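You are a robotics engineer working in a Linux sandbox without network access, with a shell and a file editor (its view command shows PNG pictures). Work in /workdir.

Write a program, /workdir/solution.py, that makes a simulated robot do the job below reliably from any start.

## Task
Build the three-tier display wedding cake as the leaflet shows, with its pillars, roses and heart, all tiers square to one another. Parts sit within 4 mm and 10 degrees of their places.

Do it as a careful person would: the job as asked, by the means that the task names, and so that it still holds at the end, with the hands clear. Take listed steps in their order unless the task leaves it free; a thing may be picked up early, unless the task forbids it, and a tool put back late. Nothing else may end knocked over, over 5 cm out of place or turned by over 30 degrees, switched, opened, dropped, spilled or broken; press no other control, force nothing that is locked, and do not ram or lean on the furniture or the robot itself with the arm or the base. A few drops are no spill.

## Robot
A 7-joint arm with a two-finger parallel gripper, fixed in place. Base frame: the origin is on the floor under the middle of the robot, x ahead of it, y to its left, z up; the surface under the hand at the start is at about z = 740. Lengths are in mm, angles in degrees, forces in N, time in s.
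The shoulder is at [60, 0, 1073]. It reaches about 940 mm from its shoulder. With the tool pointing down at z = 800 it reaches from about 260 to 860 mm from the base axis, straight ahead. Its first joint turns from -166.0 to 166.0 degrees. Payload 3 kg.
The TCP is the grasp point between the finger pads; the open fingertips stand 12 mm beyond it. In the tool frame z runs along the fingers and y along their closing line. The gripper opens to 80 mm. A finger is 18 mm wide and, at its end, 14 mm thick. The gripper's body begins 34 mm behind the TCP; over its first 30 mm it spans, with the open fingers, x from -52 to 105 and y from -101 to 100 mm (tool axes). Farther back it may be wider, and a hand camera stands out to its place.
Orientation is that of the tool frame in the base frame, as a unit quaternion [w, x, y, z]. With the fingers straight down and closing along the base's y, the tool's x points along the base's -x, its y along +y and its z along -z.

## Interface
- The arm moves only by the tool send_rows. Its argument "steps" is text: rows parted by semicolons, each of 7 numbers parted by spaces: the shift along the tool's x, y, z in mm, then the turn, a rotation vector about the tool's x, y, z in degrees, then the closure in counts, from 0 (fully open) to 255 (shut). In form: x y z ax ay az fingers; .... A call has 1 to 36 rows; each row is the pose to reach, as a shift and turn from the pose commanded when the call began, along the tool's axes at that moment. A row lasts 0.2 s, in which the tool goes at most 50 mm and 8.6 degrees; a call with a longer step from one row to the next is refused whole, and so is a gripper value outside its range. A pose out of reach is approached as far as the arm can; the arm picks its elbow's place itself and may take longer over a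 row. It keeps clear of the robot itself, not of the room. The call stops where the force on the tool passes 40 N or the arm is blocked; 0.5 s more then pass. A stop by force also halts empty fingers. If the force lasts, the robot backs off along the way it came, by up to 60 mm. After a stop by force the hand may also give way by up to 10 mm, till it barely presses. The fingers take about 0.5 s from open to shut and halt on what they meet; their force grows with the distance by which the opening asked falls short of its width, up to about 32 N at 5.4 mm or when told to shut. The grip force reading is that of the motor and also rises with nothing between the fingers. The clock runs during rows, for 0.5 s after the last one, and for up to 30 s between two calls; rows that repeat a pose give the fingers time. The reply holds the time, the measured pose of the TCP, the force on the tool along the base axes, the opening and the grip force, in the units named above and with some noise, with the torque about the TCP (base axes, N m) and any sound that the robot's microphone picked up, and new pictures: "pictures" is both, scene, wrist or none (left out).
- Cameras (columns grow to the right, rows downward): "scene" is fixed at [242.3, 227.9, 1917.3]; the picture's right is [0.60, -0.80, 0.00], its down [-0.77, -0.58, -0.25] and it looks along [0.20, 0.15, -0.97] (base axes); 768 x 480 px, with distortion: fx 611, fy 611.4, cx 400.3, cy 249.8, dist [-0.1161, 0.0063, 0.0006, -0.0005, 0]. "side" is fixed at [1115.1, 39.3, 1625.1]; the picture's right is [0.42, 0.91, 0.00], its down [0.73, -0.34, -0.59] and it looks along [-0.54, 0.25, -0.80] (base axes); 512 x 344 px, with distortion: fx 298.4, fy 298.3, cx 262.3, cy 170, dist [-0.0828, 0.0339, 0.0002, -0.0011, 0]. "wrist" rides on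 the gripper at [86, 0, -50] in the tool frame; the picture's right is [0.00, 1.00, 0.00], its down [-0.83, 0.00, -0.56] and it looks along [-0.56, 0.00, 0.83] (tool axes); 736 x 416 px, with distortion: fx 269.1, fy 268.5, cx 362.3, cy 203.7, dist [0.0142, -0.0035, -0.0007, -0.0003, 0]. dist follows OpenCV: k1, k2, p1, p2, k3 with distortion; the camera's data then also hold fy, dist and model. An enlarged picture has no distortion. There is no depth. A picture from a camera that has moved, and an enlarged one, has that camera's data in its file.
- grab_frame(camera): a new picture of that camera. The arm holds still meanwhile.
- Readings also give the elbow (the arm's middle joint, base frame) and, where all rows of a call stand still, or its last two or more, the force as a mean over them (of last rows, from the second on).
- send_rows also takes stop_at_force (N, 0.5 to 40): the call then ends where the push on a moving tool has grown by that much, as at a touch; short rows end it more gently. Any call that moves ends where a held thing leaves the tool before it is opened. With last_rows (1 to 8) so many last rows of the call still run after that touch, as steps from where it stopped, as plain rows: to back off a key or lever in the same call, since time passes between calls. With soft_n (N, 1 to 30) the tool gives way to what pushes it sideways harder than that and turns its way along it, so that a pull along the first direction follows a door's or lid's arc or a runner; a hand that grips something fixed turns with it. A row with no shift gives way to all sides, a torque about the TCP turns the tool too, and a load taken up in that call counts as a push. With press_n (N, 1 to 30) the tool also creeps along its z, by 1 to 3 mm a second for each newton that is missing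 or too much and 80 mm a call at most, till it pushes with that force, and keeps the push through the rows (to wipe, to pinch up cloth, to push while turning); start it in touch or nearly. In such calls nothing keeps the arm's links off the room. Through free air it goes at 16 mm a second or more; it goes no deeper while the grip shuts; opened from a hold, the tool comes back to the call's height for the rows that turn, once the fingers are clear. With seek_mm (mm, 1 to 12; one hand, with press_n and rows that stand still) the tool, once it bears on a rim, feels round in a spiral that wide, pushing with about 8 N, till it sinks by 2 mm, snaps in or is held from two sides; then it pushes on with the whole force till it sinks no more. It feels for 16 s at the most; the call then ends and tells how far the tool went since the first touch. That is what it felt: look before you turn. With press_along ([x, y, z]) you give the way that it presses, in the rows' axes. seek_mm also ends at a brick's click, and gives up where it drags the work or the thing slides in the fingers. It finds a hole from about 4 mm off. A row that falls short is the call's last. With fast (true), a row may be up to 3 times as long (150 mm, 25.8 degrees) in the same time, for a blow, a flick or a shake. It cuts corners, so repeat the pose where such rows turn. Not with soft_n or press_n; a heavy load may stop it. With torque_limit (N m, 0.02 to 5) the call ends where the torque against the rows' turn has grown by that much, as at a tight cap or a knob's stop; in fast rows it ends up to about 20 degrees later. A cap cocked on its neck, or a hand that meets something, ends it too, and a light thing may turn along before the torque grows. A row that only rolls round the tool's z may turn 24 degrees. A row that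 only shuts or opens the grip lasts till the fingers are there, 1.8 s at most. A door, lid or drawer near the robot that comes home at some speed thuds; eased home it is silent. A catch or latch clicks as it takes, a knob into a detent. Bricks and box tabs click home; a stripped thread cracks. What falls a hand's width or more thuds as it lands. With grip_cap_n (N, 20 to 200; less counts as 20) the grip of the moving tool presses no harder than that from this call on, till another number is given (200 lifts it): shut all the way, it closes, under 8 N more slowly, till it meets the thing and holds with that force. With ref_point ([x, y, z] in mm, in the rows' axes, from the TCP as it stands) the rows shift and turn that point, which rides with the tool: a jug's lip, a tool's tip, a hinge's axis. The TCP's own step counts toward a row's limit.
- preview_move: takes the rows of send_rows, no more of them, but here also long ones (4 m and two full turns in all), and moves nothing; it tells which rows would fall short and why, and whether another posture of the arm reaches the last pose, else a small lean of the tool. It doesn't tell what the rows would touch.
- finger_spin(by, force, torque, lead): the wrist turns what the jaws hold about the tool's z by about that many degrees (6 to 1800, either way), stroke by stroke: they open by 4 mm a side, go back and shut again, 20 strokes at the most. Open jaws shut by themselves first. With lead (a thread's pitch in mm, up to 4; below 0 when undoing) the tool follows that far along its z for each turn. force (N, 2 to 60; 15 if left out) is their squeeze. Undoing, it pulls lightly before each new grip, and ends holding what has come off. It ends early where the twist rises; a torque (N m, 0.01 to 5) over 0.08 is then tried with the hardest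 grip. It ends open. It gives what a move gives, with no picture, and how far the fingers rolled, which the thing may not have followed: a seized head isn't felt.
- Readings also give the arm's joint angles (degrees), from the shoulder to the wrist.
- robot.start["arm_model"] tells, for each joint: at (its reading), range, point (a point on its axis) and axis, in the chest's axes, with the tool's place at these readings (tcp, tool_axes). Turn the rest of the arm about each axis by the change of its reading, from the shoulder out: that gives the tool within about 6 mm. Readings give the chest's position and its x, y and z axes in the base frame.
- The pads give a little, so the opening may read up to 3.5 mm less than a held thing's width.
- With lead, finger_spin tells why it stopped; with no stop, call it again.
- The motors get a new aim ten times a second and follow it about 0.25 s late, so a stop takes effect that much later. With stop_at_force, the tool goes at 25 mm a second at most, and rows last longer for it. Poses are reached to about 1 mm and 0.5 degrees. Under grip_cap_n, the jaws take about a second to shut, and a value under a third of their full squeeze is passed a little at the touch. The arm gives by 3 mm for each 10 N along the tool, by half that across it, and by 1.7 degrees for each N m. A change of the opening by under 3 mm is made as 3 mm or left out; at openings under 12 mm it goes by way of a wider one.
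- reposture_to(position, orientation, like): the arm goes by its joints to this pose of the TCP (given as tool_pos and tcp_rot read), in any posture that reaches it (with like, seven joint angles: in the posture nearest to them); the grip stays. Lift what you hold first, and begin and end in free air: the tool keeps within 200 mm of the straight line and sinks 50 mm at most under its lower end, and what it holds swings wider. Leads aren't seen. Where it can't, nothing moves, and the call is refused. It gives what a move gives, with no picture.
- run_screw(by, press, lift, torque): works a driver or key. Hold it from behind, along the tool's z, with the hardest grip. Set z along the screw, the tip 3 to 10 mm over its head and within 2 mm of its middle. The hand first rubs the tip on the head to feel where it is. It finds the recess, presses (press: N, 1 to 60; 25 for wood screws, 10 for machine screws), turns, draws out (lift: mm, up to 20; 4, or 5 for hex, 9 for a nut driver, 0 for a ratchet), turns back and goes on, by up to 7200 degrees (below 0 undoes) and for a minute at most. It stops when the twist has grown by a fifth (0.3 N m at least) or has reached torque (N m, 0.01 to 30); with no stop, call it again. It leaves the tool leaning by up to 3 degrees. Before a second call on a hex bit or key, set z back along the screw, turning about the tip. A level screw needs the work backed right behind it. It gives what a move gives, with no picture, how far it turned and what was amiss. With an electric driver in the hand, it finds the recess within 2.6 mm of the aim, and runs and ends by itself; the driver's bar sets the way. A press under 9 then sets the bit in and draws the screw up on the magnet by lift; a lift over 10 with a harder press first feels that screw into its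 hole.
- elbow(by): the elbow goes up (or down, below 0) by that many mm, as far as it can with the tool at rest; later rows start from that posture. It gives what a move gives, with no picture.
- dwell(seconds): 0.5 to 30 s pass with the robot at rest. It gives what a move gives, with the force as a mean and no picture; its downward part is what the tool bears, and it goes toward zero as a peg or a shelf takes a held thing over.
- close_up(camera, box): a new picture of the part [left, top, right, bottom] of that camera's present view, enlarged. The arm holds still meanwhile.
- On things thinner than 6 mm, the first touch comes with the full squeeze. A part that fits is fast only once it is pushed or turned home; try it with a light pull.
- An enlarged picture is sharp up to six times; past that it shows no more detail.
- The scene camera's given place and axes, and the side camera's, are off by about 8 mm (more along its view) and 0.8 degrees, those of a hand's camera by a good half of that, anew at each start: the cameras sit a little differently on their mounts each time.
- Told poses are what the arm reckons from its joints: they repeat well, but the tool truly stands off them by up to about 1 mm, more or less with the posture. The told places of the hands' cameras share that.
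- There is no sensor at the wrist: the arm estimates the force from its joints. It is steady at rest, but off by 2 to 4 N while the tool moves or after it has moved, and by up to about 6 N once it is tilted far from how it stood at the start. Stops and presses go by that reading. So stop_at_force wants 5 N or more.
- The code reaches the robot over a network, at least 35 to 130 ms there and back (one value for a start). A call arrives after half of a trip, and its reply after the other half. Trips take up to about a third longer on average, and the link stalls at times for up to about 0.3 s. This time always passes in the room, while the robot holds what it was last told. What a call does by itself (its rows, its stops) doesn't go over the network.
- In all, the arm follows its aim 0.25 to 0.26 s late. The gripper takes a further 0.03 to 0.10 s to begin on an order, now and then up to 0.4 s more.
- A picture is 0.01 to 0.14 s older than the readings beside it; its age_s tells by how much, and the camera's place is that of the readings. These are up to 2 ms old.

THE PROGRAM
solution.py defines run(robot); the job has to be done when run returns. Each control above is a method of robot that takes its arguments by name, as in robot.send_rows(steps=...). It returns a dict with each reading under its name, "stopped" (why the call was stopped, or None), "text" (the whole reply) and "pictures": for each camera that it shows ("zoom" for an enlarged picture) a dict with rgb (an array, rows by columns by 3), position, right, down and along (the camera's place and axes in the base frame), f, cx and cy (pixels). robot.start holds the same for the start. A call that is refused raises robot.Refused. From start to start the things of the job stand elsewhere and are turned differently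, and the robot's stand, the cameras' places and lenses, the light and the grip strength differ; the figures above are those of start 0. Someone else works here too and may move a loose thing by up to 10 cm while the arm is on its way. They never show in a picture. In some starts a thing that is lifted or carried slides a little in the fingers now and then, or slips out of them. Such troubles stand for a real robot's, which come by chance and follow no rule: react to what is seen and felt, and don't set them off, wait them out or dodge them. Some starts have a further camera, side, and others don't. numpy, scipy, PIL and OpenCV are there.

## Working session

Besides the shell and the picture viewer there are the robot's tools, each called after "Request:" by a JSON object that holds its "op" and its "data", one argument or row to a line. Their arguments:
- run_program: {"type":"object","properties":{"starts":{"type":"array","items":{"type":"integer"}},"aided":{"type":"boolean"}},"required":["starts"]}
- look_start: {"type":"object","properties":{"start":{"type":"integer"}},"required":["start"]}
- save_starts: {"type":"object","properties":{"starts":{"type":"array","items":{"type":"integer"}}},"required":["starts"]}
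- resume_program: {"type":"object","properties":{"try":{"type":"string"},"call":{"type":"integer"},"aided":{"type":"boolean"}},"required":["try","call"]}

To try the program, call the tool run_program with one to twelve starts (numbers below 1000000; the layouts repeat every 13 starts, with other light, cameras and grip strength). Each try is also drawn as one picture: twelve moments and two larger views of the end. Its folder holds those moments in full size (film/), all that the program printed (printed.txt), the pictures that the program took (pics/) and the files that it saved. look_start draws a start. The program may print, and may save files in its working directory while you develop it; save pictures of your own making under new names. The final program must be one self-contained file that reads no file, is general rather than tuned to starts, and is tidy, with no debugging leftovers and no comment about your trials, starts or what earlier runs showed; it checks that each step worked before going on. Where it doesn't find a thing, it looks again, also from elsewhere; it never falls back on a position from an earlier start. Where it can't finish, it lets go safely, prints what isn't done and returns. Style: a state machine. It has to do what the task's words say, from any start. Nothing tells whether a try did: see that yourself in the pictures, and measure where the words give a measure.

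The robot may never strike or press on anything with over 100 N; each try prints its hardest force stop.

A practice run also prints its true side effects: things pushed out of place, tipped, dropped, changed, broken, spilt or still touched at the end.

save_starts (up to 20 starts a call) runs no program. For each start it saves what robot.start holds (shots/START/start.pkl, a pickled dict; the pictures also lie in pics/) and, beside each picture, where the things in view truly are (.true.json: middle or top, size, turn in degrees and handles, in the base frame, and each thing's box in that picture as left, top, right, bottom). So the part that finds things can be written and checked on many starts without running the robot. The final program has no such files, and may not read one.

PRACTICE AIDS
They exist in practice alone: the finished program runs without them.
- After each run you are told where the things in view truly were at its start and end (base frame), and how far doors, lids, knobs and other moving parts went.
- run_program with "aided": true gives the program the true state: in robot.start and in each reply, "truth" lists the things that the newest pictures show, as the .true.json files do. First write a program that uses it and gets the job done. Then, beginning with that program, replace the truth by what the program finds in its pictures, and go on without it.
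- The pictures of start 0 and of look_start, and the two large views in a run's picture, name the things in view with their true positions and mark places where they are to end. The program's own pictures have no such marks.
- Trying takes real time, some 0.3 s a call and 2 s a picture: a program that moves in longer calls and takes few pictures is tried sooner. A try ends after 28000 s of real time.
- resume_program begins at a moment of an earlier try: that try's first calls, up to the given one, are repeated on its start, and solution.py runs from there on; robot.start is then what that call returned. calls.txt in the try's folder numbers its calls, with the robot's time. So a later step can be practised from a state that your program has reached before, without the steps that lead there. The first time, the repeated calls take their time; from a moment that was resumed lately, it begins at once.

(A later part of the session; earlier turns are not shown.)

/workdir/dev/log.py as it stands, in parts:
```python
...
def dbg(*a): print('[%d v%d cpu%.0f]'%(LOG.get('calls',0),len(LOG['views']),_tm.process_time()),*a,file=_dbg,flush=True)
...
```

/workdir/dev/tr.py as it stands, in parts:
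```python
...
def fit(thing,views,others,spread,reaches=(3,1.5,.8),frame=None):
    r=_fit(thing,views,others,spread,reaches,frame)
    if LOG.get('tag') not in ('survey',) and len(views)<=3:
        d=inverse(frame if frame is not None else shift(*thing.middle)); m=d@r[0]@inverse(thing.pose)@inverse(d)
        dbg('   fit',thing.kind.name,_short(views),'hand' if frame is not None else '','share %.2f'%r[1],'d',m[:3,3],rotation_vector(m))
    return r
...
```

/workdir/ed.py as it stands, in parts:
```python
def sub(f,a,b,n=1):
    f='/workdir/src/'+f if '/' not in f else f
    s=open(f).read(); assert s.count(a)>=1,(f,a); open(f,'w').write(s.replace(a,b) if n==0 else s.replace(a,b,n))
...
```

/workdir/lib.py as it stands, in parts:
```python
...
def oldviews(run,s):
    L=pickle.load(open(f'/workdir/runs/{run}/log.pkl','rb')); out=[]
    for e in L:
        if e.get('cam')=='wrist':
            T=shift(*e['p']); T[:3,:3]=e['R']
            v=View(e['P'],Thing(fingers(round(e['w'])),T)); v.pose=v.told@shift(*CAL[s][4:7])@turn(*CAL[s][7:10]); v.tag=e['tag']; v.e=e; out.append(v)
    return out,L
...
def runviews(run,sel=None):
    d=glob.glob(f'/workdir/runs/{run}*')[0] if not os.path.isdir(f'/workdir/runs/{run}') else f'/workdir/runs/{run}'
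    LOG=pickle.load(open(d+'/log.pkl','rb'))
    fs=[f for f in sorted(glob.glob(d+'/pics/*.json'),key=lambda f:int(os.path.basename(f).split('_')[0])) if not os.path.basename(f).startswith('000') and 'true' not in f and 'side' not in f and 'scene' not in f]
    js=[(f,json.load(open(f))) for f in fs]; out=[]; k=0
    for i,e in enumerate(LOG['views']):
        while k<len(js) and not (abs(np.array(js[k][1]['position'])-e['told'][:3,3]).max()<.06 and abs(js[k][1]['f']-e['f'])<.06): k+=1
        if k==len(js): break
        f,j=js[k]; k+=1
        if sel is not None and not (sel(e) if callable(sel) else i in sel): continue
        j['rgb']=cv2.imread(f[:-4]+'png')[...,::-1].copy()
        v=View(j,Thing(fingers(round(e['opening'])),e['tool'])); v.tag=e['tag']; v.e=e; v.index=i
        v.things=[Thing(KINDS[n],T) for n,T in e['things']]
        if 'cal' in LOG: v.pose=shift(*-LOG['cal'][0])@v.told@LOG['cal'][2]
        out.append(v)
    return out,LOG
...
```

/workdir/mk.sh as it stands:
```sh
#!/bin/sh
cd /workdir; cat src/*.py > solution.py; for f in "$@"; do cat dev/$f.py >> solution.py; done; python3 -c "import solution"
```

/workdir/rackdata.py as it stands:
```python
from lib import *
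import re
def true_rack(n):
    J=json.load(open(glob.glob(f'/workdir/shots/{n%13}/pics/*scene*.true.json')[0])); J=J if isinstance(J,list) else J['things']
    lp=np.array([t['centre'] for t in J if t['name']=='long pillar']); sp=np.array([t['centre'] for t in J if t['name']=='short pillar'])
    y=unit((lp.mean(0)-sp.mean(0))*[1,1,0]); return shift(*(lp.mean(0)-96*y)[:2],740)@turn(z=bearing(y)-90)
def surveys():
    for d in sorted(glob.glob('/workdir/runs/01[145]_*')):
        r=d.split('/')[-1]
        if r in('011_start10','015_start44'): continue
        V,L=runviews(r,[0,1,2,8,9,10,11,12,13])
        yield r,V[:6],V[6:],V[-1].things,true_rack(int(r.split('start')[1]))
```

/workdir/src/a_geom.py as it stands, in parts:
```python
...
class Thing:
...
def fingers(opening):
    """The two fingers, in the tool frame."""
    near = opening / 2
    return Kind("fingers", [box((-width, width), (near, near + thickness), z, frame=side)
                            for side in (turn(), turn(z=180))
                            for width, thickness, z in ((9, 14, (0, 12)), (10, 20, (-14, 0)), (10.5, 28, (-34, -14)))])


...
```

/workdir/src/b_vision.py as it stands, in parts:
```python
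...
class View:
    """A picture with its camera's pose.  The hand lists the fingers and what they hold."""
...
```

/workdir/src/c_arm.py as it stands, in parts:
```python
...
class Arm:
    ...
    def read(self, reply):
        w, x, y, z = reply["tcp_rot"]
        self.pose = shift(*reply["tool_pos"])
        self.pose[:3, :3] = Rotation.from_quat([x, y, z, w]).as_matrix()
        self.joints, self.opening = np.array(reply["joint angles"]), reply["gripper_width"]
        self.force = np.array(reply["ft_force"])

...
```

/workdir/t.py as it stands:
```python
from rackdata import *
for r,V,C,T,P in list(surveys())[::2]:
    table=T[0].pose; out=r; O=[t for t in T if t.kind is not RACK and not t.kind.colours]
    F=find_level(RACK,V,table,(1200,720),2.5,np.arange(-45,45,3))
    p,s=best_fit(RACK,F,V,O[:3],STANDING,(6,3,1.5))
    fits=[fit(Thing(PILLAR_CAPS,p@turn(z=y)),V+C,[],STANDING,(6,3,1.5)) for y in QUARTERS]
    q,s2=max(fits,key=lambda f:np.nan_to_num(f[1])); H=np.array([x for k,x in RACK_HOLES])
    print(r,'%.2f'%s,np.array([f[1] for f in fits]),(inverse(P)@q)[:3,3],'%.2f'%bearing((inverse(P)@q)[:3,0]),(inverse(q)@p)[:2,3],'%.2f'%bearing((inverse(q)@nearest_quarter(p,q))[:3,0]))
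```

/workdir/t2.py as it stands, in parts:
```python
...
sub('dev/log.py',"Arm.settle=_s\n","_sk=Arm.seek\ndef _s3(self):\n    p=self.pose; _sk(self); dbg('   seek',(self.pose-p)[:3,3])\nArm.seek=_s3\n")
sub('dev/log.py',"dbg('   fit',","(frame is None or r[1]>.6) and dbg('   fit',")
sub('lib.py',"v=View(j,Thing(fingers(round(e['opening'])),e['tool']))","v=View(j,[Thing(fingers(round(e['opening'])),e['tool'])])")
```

```bash
cd /workdir && cat src/f_job.py
```

```text
# ------------------------------------------------------------------- the state machine

TOUCH = 7               # the push that counts as a touch
MOST_TROUBLES = 60
AT_REST = np.array([430, 60, 1200, 0, 0, 0])
NUDGES = (0, 0, 4, -4)  # shifts along the camera's line of sight, tried in turn where a part won't go in


class State(Enum):
    SURVEY = auto()       # find everything on the table
    FORESEE = auto()      # find a later part that the growing cake would put out of reach
    CHOOSE = auto()       # pick the next part of the leaflet's current step
    LOCATE = auto()       # measure that part and plan its grasp
    APPROACH = auto()     # hover over it and look once more
    DRAG = auto()         # drag it out of a corner
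    GRASP = auto()
    LIFT = auto()         # lift it and measure how it is held
    CARRY = auto()
    SET_DOWN = auto()
    RELEASE = auto()
    VERIFY = auto()       # see where the part has come to rest
    REVIEW = auto()       # check a finished step before the next covers it
    RECOVER = auto()
    GIVE_UP = auto()
    FINISH = auto()
    DONE = auto()


class Builder:
    """Each state is a method of the same name that gives the next state."""

    def __init__(self, robot):
        self.robot, self.arm = robot, Arm(robot)
        self.bench = Bench(robot, self.arm)
        self.part = self.pick = self.placing = None
        self.target = None          # the pose of the placing's seat, as last seen
        self.settled_hold = None    # the part's pose in the tool frame, as of the grasp or the last slide
        self.early = False          # whether the part is only being brought nearer, before its turn
        self.stocked = False        # whether everything has been looked for
        self.reviewed = 0           # how many of the leaflet's steps are done and checked
        self.surveys = self.troubles = self.troubles_in_hand = 0
        self.failures = Counter()

    def run(self):
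        state = State.SURVEY
        while state is not State.DONE:
            try:
                state = getattr(self, state.name.lower())()
            except (Trouble, self.robot.Refused) as trouble:
                print(f"{state.name.lower()}: {trouble}")
                self.troubles += 1
                if state is State.GIVE_UP:
                    break
                state = State.RECOVER if self.troubles < MOST_TROUBLES else State.GIVE_UP
        undone = [kind.name for kind, _, _ in STEPS[self.reviewed:]]
        print("Not done: " + ", ".join(undone) if undone else "The cake is built.")

    # ---- the held part

    @property
    def hold(self):
        return self.bench.load.pose

    def check_grip(self):
        if not -5 < self.arm.opening - self.pick.grip.width < 3:
            raise Trouble(f"the {self.part.kind.name} is not in the fingers")

    def measure_hold(self, view):
        """Fits the held part in a view.  It may have slid, or swung about the closing line."""
        self.check_grip()
        tool, best = self.arm.pose, (0.3, None)
        for slide, swung in product((0, 6, 12), (0, -12, 12, -25, 25)):
            guess = shift(z=-slide) @ tool @ turn(y=swung) @ self.settled_hold
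            pose, share = fit(Thing(self.part.kind, guess), [view], [], (0.4, 1, 1, 1, 2, 1), (5, 3, 1.5, 0.8), tool)
            best = max(best, (np.nan_to_num(share) - slide / 150 - abs(swung) / 80, pose), key=FIRST)
            if best[0] > 0.8:
                break
        if best[1] is not None:
            self.bench.load.pose = inverse(tool) @ best[1]
            if length((self.hold - self.settled_hold)[:3, 3]) > 2.5:
                self.settled_hold = self.hold

    def aim(self):
        """The tool's pose that brings the part, as it is held now, to its place."""
        part = self.placing.tool @ self.hold
        if self.placing.seat is None:
            return shift(z=self.placing.floor - transform(part, self.part.kind.corners)[:, 2].min()) @ self.placing.tool
        if self.part.kind.square:
            return nearest_quarter(self.target, part) @ inverse(self.hold)
        return placed(swing(part[:3, 2], self.target[:3, 2]) @ part, self.target[:3, 3]) @ inverse(self.hold)

    def height_left(self):
        return (self.arm.pose - self.aim())[2, 3]

    # ---- states

    def survey(self):
        bench, steps = self.bench, STEPS[self.reviewed:][:1] if self.stocked else STEPS
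        if bench.calibrated:
            views = [view for k in (0, 1) for view in bench.take_overviews(*OVERVIEWS[(self.surveys + k) % len(OVERVIEWS)])]
        else:
            views = bench.start_survey()
        self.surveys += 1
        bench.check_large(views)
        if bench.load:
            return State.CARRY
        if any(kind.colours for kind, _, _ in steps):
            bench.check_small(views, steps)
        self.stocked |= self.surveys > 2 or all(bench.all(kind) for kind in LARGE)
        return State.FORESEE if self.stocked else State.SURVEY

    def foresee(self):
        bench = self.bench
        for part in (thing for kind, _, _ in STEPS[self.reviewed + 1:] for thing in bench.all(kind)):
            if not (part.seat or self.failures[part] > 2
                    or Planner(bench, part, to_come=bench.cake_before(part.kind)).any_pick(part)):
                if Planner(bench, part).any_pick(part):
                    self.part, self.early = part, True
                    return State.LOCATE
        return State.CHOOSE

    def choose(self):
        kind, _, points = STEPS[self.reviewed]
        parts = [thing for thing in self.bench.all(kind) if not thing.built_in]
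        if len(self.bench.all(kind)) - len(parts) >= len(points):
            return State.REVIEW
        if not parts:
            raise Trouble(f"no {kind.name} was found")
        self.part = min(parts, key=lambda thing: (self.failures[thing], thing.seat is not None, tilt(thing.pose) < 20))
        self.early = False
        return State.LOCATE

    def locate(self):
        bench, part = self.bench, self.part
        if (not part.seat or self.failures[part]) and not bench.locate(part):
            raise Trouble(f"the {part.kind.name} is no longer where it was")
        self.failures[part] += 1
        planner = Planner(bench, part)
        self.pick = planner.any_pick(part) if self.early else planner.best_pick(part)
        mishaps = sum(length(pose[:3, 3] - part.middle) < 35 for pose in bench.mishaps)
        if not part.seat and (self.pick is None or mishaps % 3 == 2):
            self.pick = planner.best_drag(part) or self.pick
        if self.pick is None:
            raise Trouble(f"no way to take the {part.kind.name}")
        return State.APPROACH

    def approach(self):
        bench, part, before = self.bench, self.part, self.part.pose
        self.arm.open_to(self.pick.grip.width + SPARE_OPENING)
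        if not bench.travel(shift(z=HOVER) @ self.pick.tool):
            raise Trouble(f"no free way to the {part.kind.name}")
        there = bench.confirm(part, [bench.close_up(part)], SEATED if part.seat else (1.5, 1.5, 0.5, 1, 1, 1.5))
        correction = part.pose @ inverse(before)
        if there is False or length(transform(correction, part.middle) - part.middle) > 4:
            raise Trouble(f"the {part.kind.name} has moved")
        self.pick.tool = correction @ self.pick.tool if part.kind.square else \
            shift(*transform(correction, self.pick.tool[:3, 3]) - self.pick.tool[:3, 3]) @ self.pick.tool
        self.pick.part = correction @ self.pick.part
        bench.mishaps.append(self.pick.tool)
        if not self.arm.glide(shift(z=HOVER - 15) @ self.pick.tool, 4.5, stop_at_force=2 * TOUCH):
            raise Trouble("the fingers met something")
        return State.GRASP if self.pick.drag is None else State.DRAG

    def drag(self):
        arm = self.arm
        arm.glide(shift(z=-6) @ self.pick.tool, 2, stop_at_force=TOUCH)
        arm.rise(-1.5)
        arm.glide(shift(*self.pick.drag) @ arm.pose, 4, stop_at_force=3 * TOUCH)
        arm.rise(HOVER, 5, stop_at_force=2 * TOUCH)
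        self.part.pose = shift(*0.6 * self.pick.drag) @ self.part.pose
        if self.failures[self.part] > 6:
            raise Trouble(f"the {self.part.kind.name} could not be freed")
        return State.LOCATE

    def grasp(self):
        arm, grip = self.arm, self.pick.grip
        if not arm.glide(self.pick.tool, 4.5, stop_at_force=TOUCH + 2):
            raise Trouble("the fingers met something")
        arm.settle(self.pick.tool)
        arm.open_to(0)
        self.check_grip()
        hold = inverse(arm.pose) @ self.pick.part
        self.settled_hold = shift(y=-transform(hold, grip.point)[1]) @ hold
        self.bench.load = Thing(self.part.kind, self.settled_hold)
        self.bench.things.remove(self.part)
        self.bench.mishaps.pop()
        self.troubles_in_hand = 0
        return State.LIFT

    def lift(self):
        if not self.arm.rise(self.part.kind.depth + 20, 5, stop_at_force=25):
            raise Trouble(f"the {self.part.kind.name} did not come up")
        self.part.seat = None
        self.measure_hold(self.bench.close_up(self.bench.held))
        return State.CARRY

    def carry(self):
        bench, kind = self.bench, self.part.kind
        planner = Planner(bench, self.part, 0.2, bench.cake_before(kind) if self.early else ())
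        aside = 1 if self.early else (0, 0, 1, 2)[self.troubles_in_hand % 4]
        self.placing = planner.best_placing(self.hold, self.pick.grip, aside)
        if self.placing is None:
            raise Trouble(f"no place to put the {kind.name}")
        self.target = self.placing.seat.pose if self.placing.seat else None
        if not bench.travel(shift(z=(kind.depth if self.placing.seat else 0) + 15) @ self.aim()):
            raise Trouble(f"no free way for the {kind.name}")
        self.check_grip()
        return State.SET_DOWN

    def set_down(self):
        arm, bench, kind, seat = self.arm, self.bench, self.part.kind, self.placing.seat
        depth = kind.depth if seat else 0
        slack = 8 + 10 * self.troubles_in_hand if not seat else depth - 9 if kind.colours else 3
        for nudge in NUDGES:
            views = [bench.close_up(bench.held, 18), bench.picture()]
            self.measure_hold(views[0])
            if seat:
                self.target = bench.sight_seat(seat, views)
            goal = shift(*nudge * turn(z=hand_state(arm.pose)[5])[:3, 0]) @ self.aim()
            if length(rotation_vector(inverse(goal) @ self.placing.tool)) > 6:
                return State.CARRY
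            if not arm.glide(shift(z=depth + 4) @ goal, 4, stop_at_force=TOUCH + 3):
                raise Trouble(f"the {kind.name} met something")
            arm.settle(shift(z=depth + 4) @ goal)
            touched = not arm.glide(shift(z=-8) @ goal, 2, stop_at_force=TOUCH)
            self.check_grip()
            if touched and seat and 2.5 < self.height_left() < depth + 3:
                arm.seek()
                self.check_grip()
            if touched and self.height_left() < slack:
                return State.RELEASE
            arm.rise(depth + 12 - self.height_left(), 5)
            if not (touched and seat):
                break
        bench.mishaps.append(self.placing.tool)
        raise Trouble(f"the {kind.name} did not come to rest in its place")

    def release(self):
        part, seat = self.part, self.placing.seat
        part.pose, part.seat = self.aim() @ self.hold, seat
        self.arm.open_to(self.pick.grip.width + SPARE_OPENING)
        self.bench.load = None
        self.bench.things.append(part)
        if not self.arm.rise(HOVER, 5, stop_at_force=2 * TOUCH):
            raise Trouble("the fingers caught on something")
        return State.VERIFY

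    def verify(self):
        bench, part, seat = self.bench, self.part, self.placing.seat
        if not (seat and bench.confirm(part, [bench.close_up(part)], SEATED) and bench.seat_of(part) is seat):
            if not bench.locate(part):
                raise Trouble(f"the {part.kind.name} is not where it was put")
        if part.built_in:
            self.failures[part] = 0
        return State.FORESEE if self.early else State.CHOOSE

    def review(self):
        bench, (kind, holder, _) = self.bench, STEPS[self.reviewed]
        parts, holder = bench.all(kind), bench.one(holder)
        views = bench.look_round(parts[0] if len(parts) == 1 else holder)
        if bench.confirm(holder, views, SEATED if holder.seat else STANDING) is False and not holder.seat:
            raise Trouble(f"the {holder.kind.name} has moved")
        for part in parts:
            if bench.confirm(part, views, SEATED) is False or bench.seat_of(part) is None:
                if not bench.locate(part):
                    raise Trouble(f"a {kind.name} is missing from the cake")
        if all(part.built_in for part in parts):
            self.reviewed += 1
        return State.CHOOSE if self.reviewed < len(STEPS) else State.FINISH

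    def recover(self):
        arm = self.arm
        if self.bench.load and arm.opening > self.pick.grip.width - 5:
            self.troubles_in_hand += 1
        else:
            self.bench.load, self.troubles_in_hand = None, 0
            if arm.closure == 255:
                arm.open_to(arm.opening + SPARE_OPENING)
        arm.rise(HOVER, 5, stop_at_force=25)
        return State.SURVEY if self.troubles_in_hand < 8 else State.GIVE_UP

    def give_up(self):
        if self.bench.load:
            self.arm.rise(-400, 5, stop_at_force=TOUCH)
            self.arm.open_to(self.pick.grip.width + SPARE_OPENING)
        self.arm.rise(HOVER + 40, 5, stop_at_force=25)
        return State.DONE

    def finish(self):
        self.bench.travel(hand_pose(AT_REST))
        return State.DONE


def run(robot):
    Builder(robot).run()
```

```bash
cd /workdir && python3 - <<'E'
from ed import *
sub('dev/tr.py',"        dbg('   fit',","        (frame is None or r[1]>.6) and dbg('   fit',")
s=open('lib.py').read()
s=s.replace("View(e['P'],Thing(fingers(round(e['w'])),T))","View(e['P'],[Thing(fingers(round(e['w'])),T)])").replace("View(j,Thing(fingers(round(e['opening'])),e['tool']))","View(j,[Thing(fingers(round(e['opening'])),e['tool'])])")
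open('lib.py','w').write(s)
E
cat ed.py; time python3 t.py
```

```text
def sub(f,a,b,n=1):
    f='/workdir/src/'+f if '/' not in f else f
    s=open(f).read(); assert s.count(a)>=1,(f,a); open(f,'w').write(s.replace(a,b) if n==0 else s.replace(a,b,n))
def between(f,a,b,new):
    f='/workdir/src/'+f if '/' not in f else f
    s=open(f).read(); i=s.index(a); j=s.index(b,i+1) if b else len(s); open(f,'w').write(s[:i]+new+s[j:])
011_start0 0.75 [0.76 0.48 0.33 0.46] [0.86 0.63 0.14] 0.30 [0.13 0.1 ] 0.08
011_start11 0.74 [0.73 0.46 0.25 0.39] [-0.43  1.19  0.57] 0.26 [ 0.36 -0.1 ] 0.08
011_start2 0.68 [0.74 0.42 0.29 0.45] [0.73 0.66 0.86] -0.16 [-0.36  0.21] -0.06
011_start5 0.64 [0.83 0.44 0.28 0.45] [0.51 0.4  0.1 ] -0.31 [-0.41 -0.14] -0.04
011_start7 0.60 [0.8  0.47 0.27 0.39] [-0.23  0.3   0.47] 0.20 [ 0.89 -0.21] 0.08
011_start9 0.53 [0.55 0.36 0.28 0.31] [-2.38  0.45  0.52] 0.43 [ 0.27 -2.31] -0.03
014_start27 0.72 [0.81 0.46 0.31 0.46] [ 0.21  0.   -0.  ] -0.04 [-0.24 -0.12] 0.26
014_start30 0.51 [0.7  0.36 0.18 0.33] [0.13 0.88 0.22] -0.20 [1.24 1.31] 0.13
014_start38 0.72 [0.69 0.41 0.21 0.34] [-0.1   0.42  0.54] 0.33 [-1.29 -1.5 ] -0.01
015_start46 0.75 [0.79 0.49 0.32 0.42] [0.04 0.64 0.5 ] -0.09 [0.01 0.33] 0.21
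015_start48 0.59 [0.62 0.35 0.19 0.34] [-1.3   0.06  0.85] 0.10 [ 0.31 -2.11] 0.07
015_start50 0.71 [0.77 0.51 0.31 0.42] [-0.75  0.14  0.2 ] 0.31 [ 0.12 -0.36] 0.08
real	0m23.925s
user	0m23.242s
sys	0m0.594s
```

```bash
cd /workdir && ./mk.sh log tr; rm -f debug.txt; python3 -c "import solution"; rm -f debug.txt
```

```text
(no output)
```

Request:
{"op": "run_program", "data": {
  "starts": [44,47,48,50,51,55]
}}

```text
start 44: the program ran to its end; ended at 1140 s after 647 calls; force stops 0; side effects: none; picture: runs/017_start44/film.png
truly, at the start (base frame, mm): bottom tier middle [415.0, 330.0, 777.0], turned -45.0 degrees; small sugar rose middle [51.0, 509.0, 773.0], turned -48.0 degrees; long pillar middle [193.0, 638.0, 795.0], turned -48.0 degrees; short pillar middle [146.0, 595.0, 790.0], turned -48.0 degrees; small sugar rose middle [40.0, 622.0, 761.0], turned -118.0 degrees; long pillar middle [236.0, 591.0, 795.0], turned -48.0 degrees; short pillar middle [189.0, 548.0, 790.0], turned -48.0 degrees; small sugar rose middle [138.0, 414.0, 773.0], turned -48.0 degrees; long pillar middle [279.0, 544.0, 795.0], turned -48.0 degrees; short pillar middle [232.0, 500.0, 790.0], turned -48.0 degrees; small sugar rose middle [181.0, 367.0, 773.0], turned -48.0 degrees; long pillar middle [322.0, 496.0, 795.0], turned -48.0 degrees; short pillar middle [275.0, 453.0, 790.0], turned -48.0 degrees; large separator plate middle [721.0, 86.0, 763.0], turned -43.0 degrees; middle tier middle [501.0, 45.0, 773.0], turned -23.0 degrees; large sugar rose middle [133.0, 514.0, 779.0], turned -48.0 degrees
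truly, at the end (base frame, mm): bottom tier middle [415.0, 330.0, 777.0], turned -45.0 degrees; small sugar rose middle [466.0, 279.0, 815.0], turned -99.0 degrees; long pillar middle [415.0, 428.0, 837.0], turned -78.0 degrees; short pillar middle [416.0, 273.0, 950.0], turned -91.0 degrees; small sugar rose middle [365.0, 280.0, 815.0], turned -172.0 degrees; long pillar middle [317.0, 330.0, 837.0], turned -58.0 degrees; short pillar middle [414.0, 387.0, 950.0], turned -78.0 degrees; small sugar rose middle [365.0, 381.0, 815.0], turned -79.0 degrees; long pillar middle [415.0, 232.0, 837.0], turned -71.0 degrees; short pillar middle [359.0, 329.0, 950.0], turned -70.0 degrees; small sugar rose middle [466.0, 381.0, 815.0], turned -61.0 degrees; long pillar middle [512.0, 330.0, 837.0], turned -96.0 degrees; short pillar middle [472.0, 330.0, 950.0], turned -113.0 degrees; large separator plate middle [415.0, 331.0, 891.0], turned -45.0 degrees; middle tier middle [415.0, 330.0, 907.0], turned 45.0 degrees; large sugar rose middle [416.0, 330.0, 939.0], turned -16.0 degrees
grasp: the fingers met something
The cake is built.

start 47: the program ran to its end; ended at 1326 s after 760 calls; force stops 0; side effects: none; picture: runs/017_start47/film.png
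truly, at the start (base frame, mm): bottom tier middle [403.0, 331.0, 777.0], turned -41.0 degrees; small sugar rose middle [1.0, 631.0, 757.0], turned -126.0 degrees; long pillar middle [198.0, 652.0, 795.0], turned -45.0 degrees; short pillar middle [153.0, 607.0, 790.0], turned -45.0 degrees; small sugar rose middle [107.0, 471.0, 773.0], turned -45.0 degrees; long pillar middle [243.0, 607.0, 795.0], turned -45.0 degrees; short pillar middle [198.0, 561.0, 790.0], turned -45.0 degrees; small sugar rose middle [153.0, 426.0, 773.0], turned -45.0 degrees; long pillar middle [289.0, 561.0, 795.0], turned -45.0 degrees; short pillar middle [243.0, 516.0, 790.0], turned -45.0 degrees; small sugar rose middle [139.0, 310.0, 761.0], turned -28.0 degrees; long pillar middle [334.0, 516.0, 795.0], turned -45.0 degrees; short pillar middle [288.0, 471.0, 790.0], turned -45.0 degrees; large separator plate middle [752.0, 72.0, 763.0], turned -50.0 degrees; middle tier middle [516.0, 96.0, 773.0], turned -50.0 degrees; large sugar rose middle [144.0, 525.0, 779.0], turned -45.0 degrees
truly, at the end (base frame, mm): bottom tier middle [403.0, 331.0, 777.0], turned -41.0 degrees; small sugar rose middle [451.0, 385.0, 815.0], turned 19.0 degrees; long pillar middle [501.0, 337.0, 837.0], turned -86.0 degrees; short pillar middle [406.0, 275.0, 950.0], turned -94.0 degrees; small sugar rose middle [349.0, 378.0, 815.0], turned -54.0 degrees; long pillar middle [397.0, 428.0, 837.0], turned -62.0 degrees; short pillar middle [459.0, 334.0, 950.0], turned -86.0 degrees; small sugar rose middle [457.0, 283.0, 815.0], turned -94.0 degrees; long pillar middle [306.0, 325.0, 837.0], turned -61.0 degrees; short pillar middle [399.0, 387.0, 950.0], turned -65.0 degrees; small sugar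 rose middle [356.0, 277.0, 815.0], turned 50.0 degrees; long pillar middle [410.0, 233.0, 837.0], turned -85.0 degrees; short pillar middle [347.0, 327.0, 950.0], turned -90.0 degrees; large separator plate middle [404.0, 331.0, 891.0], turned -41.0 degrees; middle tier middle [403.0, 331.0, 907.0], turned -41.0 degrees; large sugar rose middle [403.0, 331.0, 939.0], turned -28.0 degrees
The cake is built.

start 48: the program ran to its end; ended at 1101 s after 644 calls; force stops 0; side effects: none; picture: runs/017_start48/film.png
truly, at the start (base frame, mm): bottom tier middle [385.0, 364.0, 777.0], turned -45.0 degrees; small sugar rose middle [251.0, 432.0, 756.0], turned -135.0 degrees; long pillar middle [170.0, 690.0, 795.0], turned -48.0 degrees; short pillar middle [123.0, 646.0, 790.0], turned -48.0 degrees; small sugar rose middle [71.0, 513.0, 773.0], turned -48.0 degrees; long pillar middle [213.0, 642.0, 795.0], turned -48.0 degrees; short pillar middle [166.0, 599.0, 790.0], turned -48.0 degrees; small sugar rose middle [-26.0, 634.0, 761.0], turned -106.0 degrees; long pillar middle [256.0, 595.0, 795.0], turned -48.0 degrees; short pillar middle [209.0, 552.0, 790.0], turned -48.0 degrees; small sugar rose middle [157.0, 418.0, 773.0], turned -48.0 degrees; long pillar middle [299.0, 547.0, 795.0], turned -48.0 degrees; short pillar middle [252.0, 504.0, 790.0], turned -48.0 degrees; large separator plate middle [717.0, 136.0, 763.0], turned -178.0 degrees; middle tier middle [429.0, 89.0, 773.0], turned -139.0 degrees; large sugar rose middle [109.0, 566.0, 779.0], turned -48.0 degrees
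truly, at the end (base frame, mm): bottom tier middle [385.0, 364.0, 777.0], turned -45.0 degrees; small sugar rose middle [335.0, 415.0, 815.0], turned 121.0 degrees; long pillar middle [385.0, 266.0, 837.0], turned -93.0 degrees; short pillar middle [384.0, 420.0, 950.0], turned -85.0 degrees; small sugar rose middle [436.0, 414.0, 815.0], turned -56.0 degrees; long pillar middle [385.0, 462.0, 837.0], turned -82.0 degrees; short pillar middle [328.0, 363.0, 950.0], turned -79.0 degrees; small sugar rose middle [436.0, 314.0, 815.0], turned -74.0 degrees; long pillar middle [287.0, 364.0, 837.0], turned -73.0 degrees; short pillar middle [441.0, 364.0, 950.0], turned -78.0 degrees; small sugar rose middle [334.0, 313.0, 815.0], turned -65.0 degrees; long pillar middle [483.0, 364.0, 837.0], turned -79.0 degrees; short pillar middle [385.0, 307.0, 950.0], turned -93.0 degrees; large separator plate middle [385.0, 364.0, 891.0], turned -135.0 degrees; middle tier middle [385.0, 364.0, 907.0], turned -134.0 degrees; large sugar rose middle [385.0, 364.0, 939.0], turned -17.0 degrees
The cake is built.

start 50: the program ran to its end; ended at 617 s after 272 calls; force stops 0; side effects: wc rose on the floor; picture: runs/017_start50/film.png
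truly, at the start (base frame, mm): bottom tier middle [483.0, 416.0, 777.0], turned -46.0 degrees; small sugar rose middle [112.0, 629.0, 772.0], turned -44.0 degrees; long pillar middle [282.0, 729.0, 795.0], turned -49.0 degrees; short pillar middle [234.0, 687.0, 790.0], turned -49.0 degrees; small sugar rose middle [180.0, 555.0, 773.0], turned -49.0 degrees; long pillar middle [325.0, 681.0, 795.0], turned -49.0 degrees; short pillar middle [277.0, 639.0, 790.0], turned -49.0 degrees; small sugar rose middle [131.0, 447.0, 762.0], turned -159.0 degrees; long pillar middle [367.0, 633.0, 795.0], turned -49.0 degrees; short pillar middle [319.0, 591.0, 790.0], turned -49.0 degrees; small sugar rose middle [146.0, 777.0, 756.0], turned 41.0 degrees; long pillar middle [409.0, 585.0, 795.0], turned -49.0 degrees; short pillar middle [361.0, 543.0, 790.0], turned -49.0 degrees; large separator plate middle [813.0, 149.0, 763.0], turned -46.0 degrees; middle tier middle [572.0, 122.0, 773.0], turned 14.0 degrees; large sugar rose middle [220.0, 607.0, 779.0], turned -49.0 degrees
truly, at the end (base frame, mm): bottom tier middle [483.0, 416.0, 777.0], turned -46.0 degrees; small sugar rose middle [112.0, 629.0, 772.0], turned -44.0 degrees; long pillar middle [282.0, 729.0, 795.0], turned -49.0 degrees; short pillar middle [234.0, 687.0, 790.0], turned -49.0 degrees; small sugar rose middle [180.0, 555.0, 773.0], turned -49.0 degrees; long pillar middle [325.0, 681.0, 795.0], turned -49.0 degrees; short pillar middle [277.0, 639.0, 790.0], turned -49.0 degrees; small sugar rose middle [131.0, 447.0, 762.0], turned -159.0 degrees; long pillar middle [367.0, 633.0, 795.0], turned -49.0 degrees; short pillar middle [319.0, 591.0, 790.0], turned -49.0 degrees; small sugar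 rose middle [520.0, -185.0, 21.0], turned -104.0 degrees; long pillar middle [409.0, 585.0, 795.0], turned -49.0 degrees; short pillar middle [361.0, 543.0, 790.0], turned -49.0 degrees; large separator plate middle [813.0, 149.0, 763.0], turned -46.0 degrees; middle tier middle [572.0, 122.0, 773.0], turned 14.0 degrees; large sugar rose middle [220.0, 607.0, 779.0], turned -49.0 degrees
survey: the pillars were not seen in the rack
survey: the pillars were not seen in the rack
set_down: the small rose did not come to rest in its place
set_down: the small rose did not come to rest in its place
set_down: the small rose did not come to rest in its place
set_down: the small rose did not come to rest in its place
set_down: the small rose did not come to rest in its place
set_down: the small rose did not come to rest in its place
Not done: small rose, long pillar, large plate, middle tier, large rose, short pillar, small plate, top tier, heart

start 51: the program ran to its end; ended at 1122 s after 635 calls; force stops 0; side effects: none; picture: runs/017_start51/film.png
truly, at the start (base frame, mm): bottom tier middle [519.0, 408.0, 777.0], turned 45.0 degrees; small sugar rose middle [262.0, 410.0, 773.0], turned 54.0 degrees; long pillar middle [281.0, 726.0, 795.0], turned -47.0 degrees; short pillar middle [234.0, 683.0, 790.0], turned -47.0 degrees; small sugar rose middle [183.0, 549.0, 773.0], turned -47.0 degrees; long pillar middle [324.0, 679.0, 795.0], turned -47.0 degrees; short pillar middle [277.0, 636.0, 790.0], turned -47.0 degrees; small sugar rose middle [52.0, 689.0, 757.0], turned 43.0 degrees; long pillar middle [367.0, 632.0, 795.0], turned -47.0 degrees; short pillar middle [320.0, 589.0, 790.0], turned -47.0 degrees; small sugar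 rose middle [359.0, 448.0, 761.0], turned 48.0 degrees; long pillar middle [411.0, 585.0, 795.0], turned -47.0 degrees; short pillar middle [364.0, 542.0, 790.0], turned -47.0 degrees; large separator plate middle [805.0, 151.0, 763.0], turned -45.0 degrees; middle tier middle [568.0, 154.0, 773.0], turned -45.0 degrees; large sugar rose middle [221.0, 602.0, 779.0], turned -47.0 degrees
truly, at the end (base frame, mm): bottom tier middle [517.0, 411.0, 777.0], turned 44.0 degrees; small sugar rose middle [467.0, 462.0, 815.0], turned 57.0 degrees; long pillar middle [518.0, 509.0, 837.0], turned -69.0 degrees; short pillar middle [518.0, 466.0, 950.0], turned -77.0 degrees; small sugar rose middle [569.0, 461.0, 815.0], turned -53.0 degrees; long pillar middle [420.0, 412.0, 837.0], turned -76.0 degrees; short pillar middle [461.0, 410.0, 950.0], turned -64.0 degrees; small sugar rose middle [568.0, 360.0, 815.0], turned 164.0 degrees; long pillar middle [516.0, 313.0, 837.0], turned -84.0 degrees; short pillar middle [517.0, 353.0, 950.0], turned -79.0 degrees; small sugar rose middle [466.0, 361.0, 815.0], turned -158.0 degrees; long pillar middle [615.0, 410.0, 837.0], turned -67.0 degrees; short pillar middle [574.0, 409.0, 950.0], turned -71.0 degrees; large separator plate middle [518.0, 410.0, 891.0], turned -45.0 degrees; middle tier middle [518.0, 410.0, 907.0], turned -46.0 degrees; large sugar rose middle [517.0, 409.0, 939.0], turned -21.0 degrees
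The cake is built.

start 55: the program ran to its end; ended at 386 s after 225 calls; force stops 0; side effects: none; picture: runs/017_start55/film.png
truly, at the start (base frame, mm): bottom tier middle [355.0, 475.0, 777.0], turned -49.0 degrees; small sugar rose middle [-21.0, 626.0, 773.0], turned -40.0 degrees; long pillar middle [103.0, 773.0, 795.0], turned -40.0 degrees; short pillar middle [62.0, 724.0, 790.0], turned -40.0 degrees; small sugar rose middle [28.0, 585.0, 773.0], turned -40.0 degrees; long pillar middle [152.0, 732.0, 795.0], turned -40.0 degrees; short pillar middle [111.0, 683.0, 790.0], turned -40.0 degrees; small sugar rose middle [77.0, 544.0, 773.0], turned -40.0 degrees; long pillar middle [201.0, 690.0, 795.0], turned -40.0 degrees; short pillar middle [160.0, 642.0, 790.0], turned -40.0 degrees; small sugar rose middle [126.0, 502.0, 773.0], turned -40.0 degrees; long pillar middle [250.0, 649.0, 795.0], turned -40.0 degrees; short pillar middle [209.0, 600.0, 790.0], turned -40.0 degrees; large separator plate middle [676.0, 250.0, 763.0], turned 47.0 degrees; middle tier middle [424.0, 208.0, 773.0], turned 48.0 degrees; large sugar rose middle [60.0, 642.0, 779.0], turned -40.0 degrees
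truly, at the end (base frame, mm): bottom tier middle [355.0, 471.0, 777.0], turned -48.0 degrees; small sugar rose middle [301.0, 423.0, 815.0], turned -79.0 degrees; long pillar middle [103.0, 773.0, 795.0], turned -40.0 degrees; short pillar middle [62.0, 724.0, 790.0], turned -40.0 degrees; small sugar rose middle [409.0, 519.0, 815.0], turned -34.0 degrees; long pillar middle [152.0, 732.0, 795.0], turned -40.0 degrees; short pillar middle [111.0, 683.0, 790.0], turned -40.0 degrees; small sugar rose middle [105.0, 606.0, 786.0], turned 1.0 degrees; long pillar middle [201.0, 690.0, 795.0], turned -40.0 degrees; short pillar middle [160.0, 642.0, 790.0], turned -40.0 degrees; small sugar rose middle [126.0, 502.0, 773.0], turned -40.0 degrees; long pillar middle [250.0, 649.0, 795.0], turned -40.0 degrees; short pillar middle [209.0, 600.0, 790.0], turned -40.0 degrees; large separator plate middle [676.0, 250.0, 763.0], turned 47.0 degrees; middle tier middle [424.0, 208.0, 773.0], turned 48.0 degrees; large sugar rose middle [60.0, 643.0, 779.0], turned -40.0 degrees
set_down: the small rose met something
set_down: the small rose met something
survey: it found no way there; nothing moved
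carry: it found no way there; nothing moved
survey: it found no way there; nothing moved
survey: it found no way there; nothing moved
survey: it found no way there; nothing moved
carry: it found no way there; nothing moved
Not done: small rose, long pillar, large plate, middle tier, large rose, short pillar, small plate, top tier, heart
```

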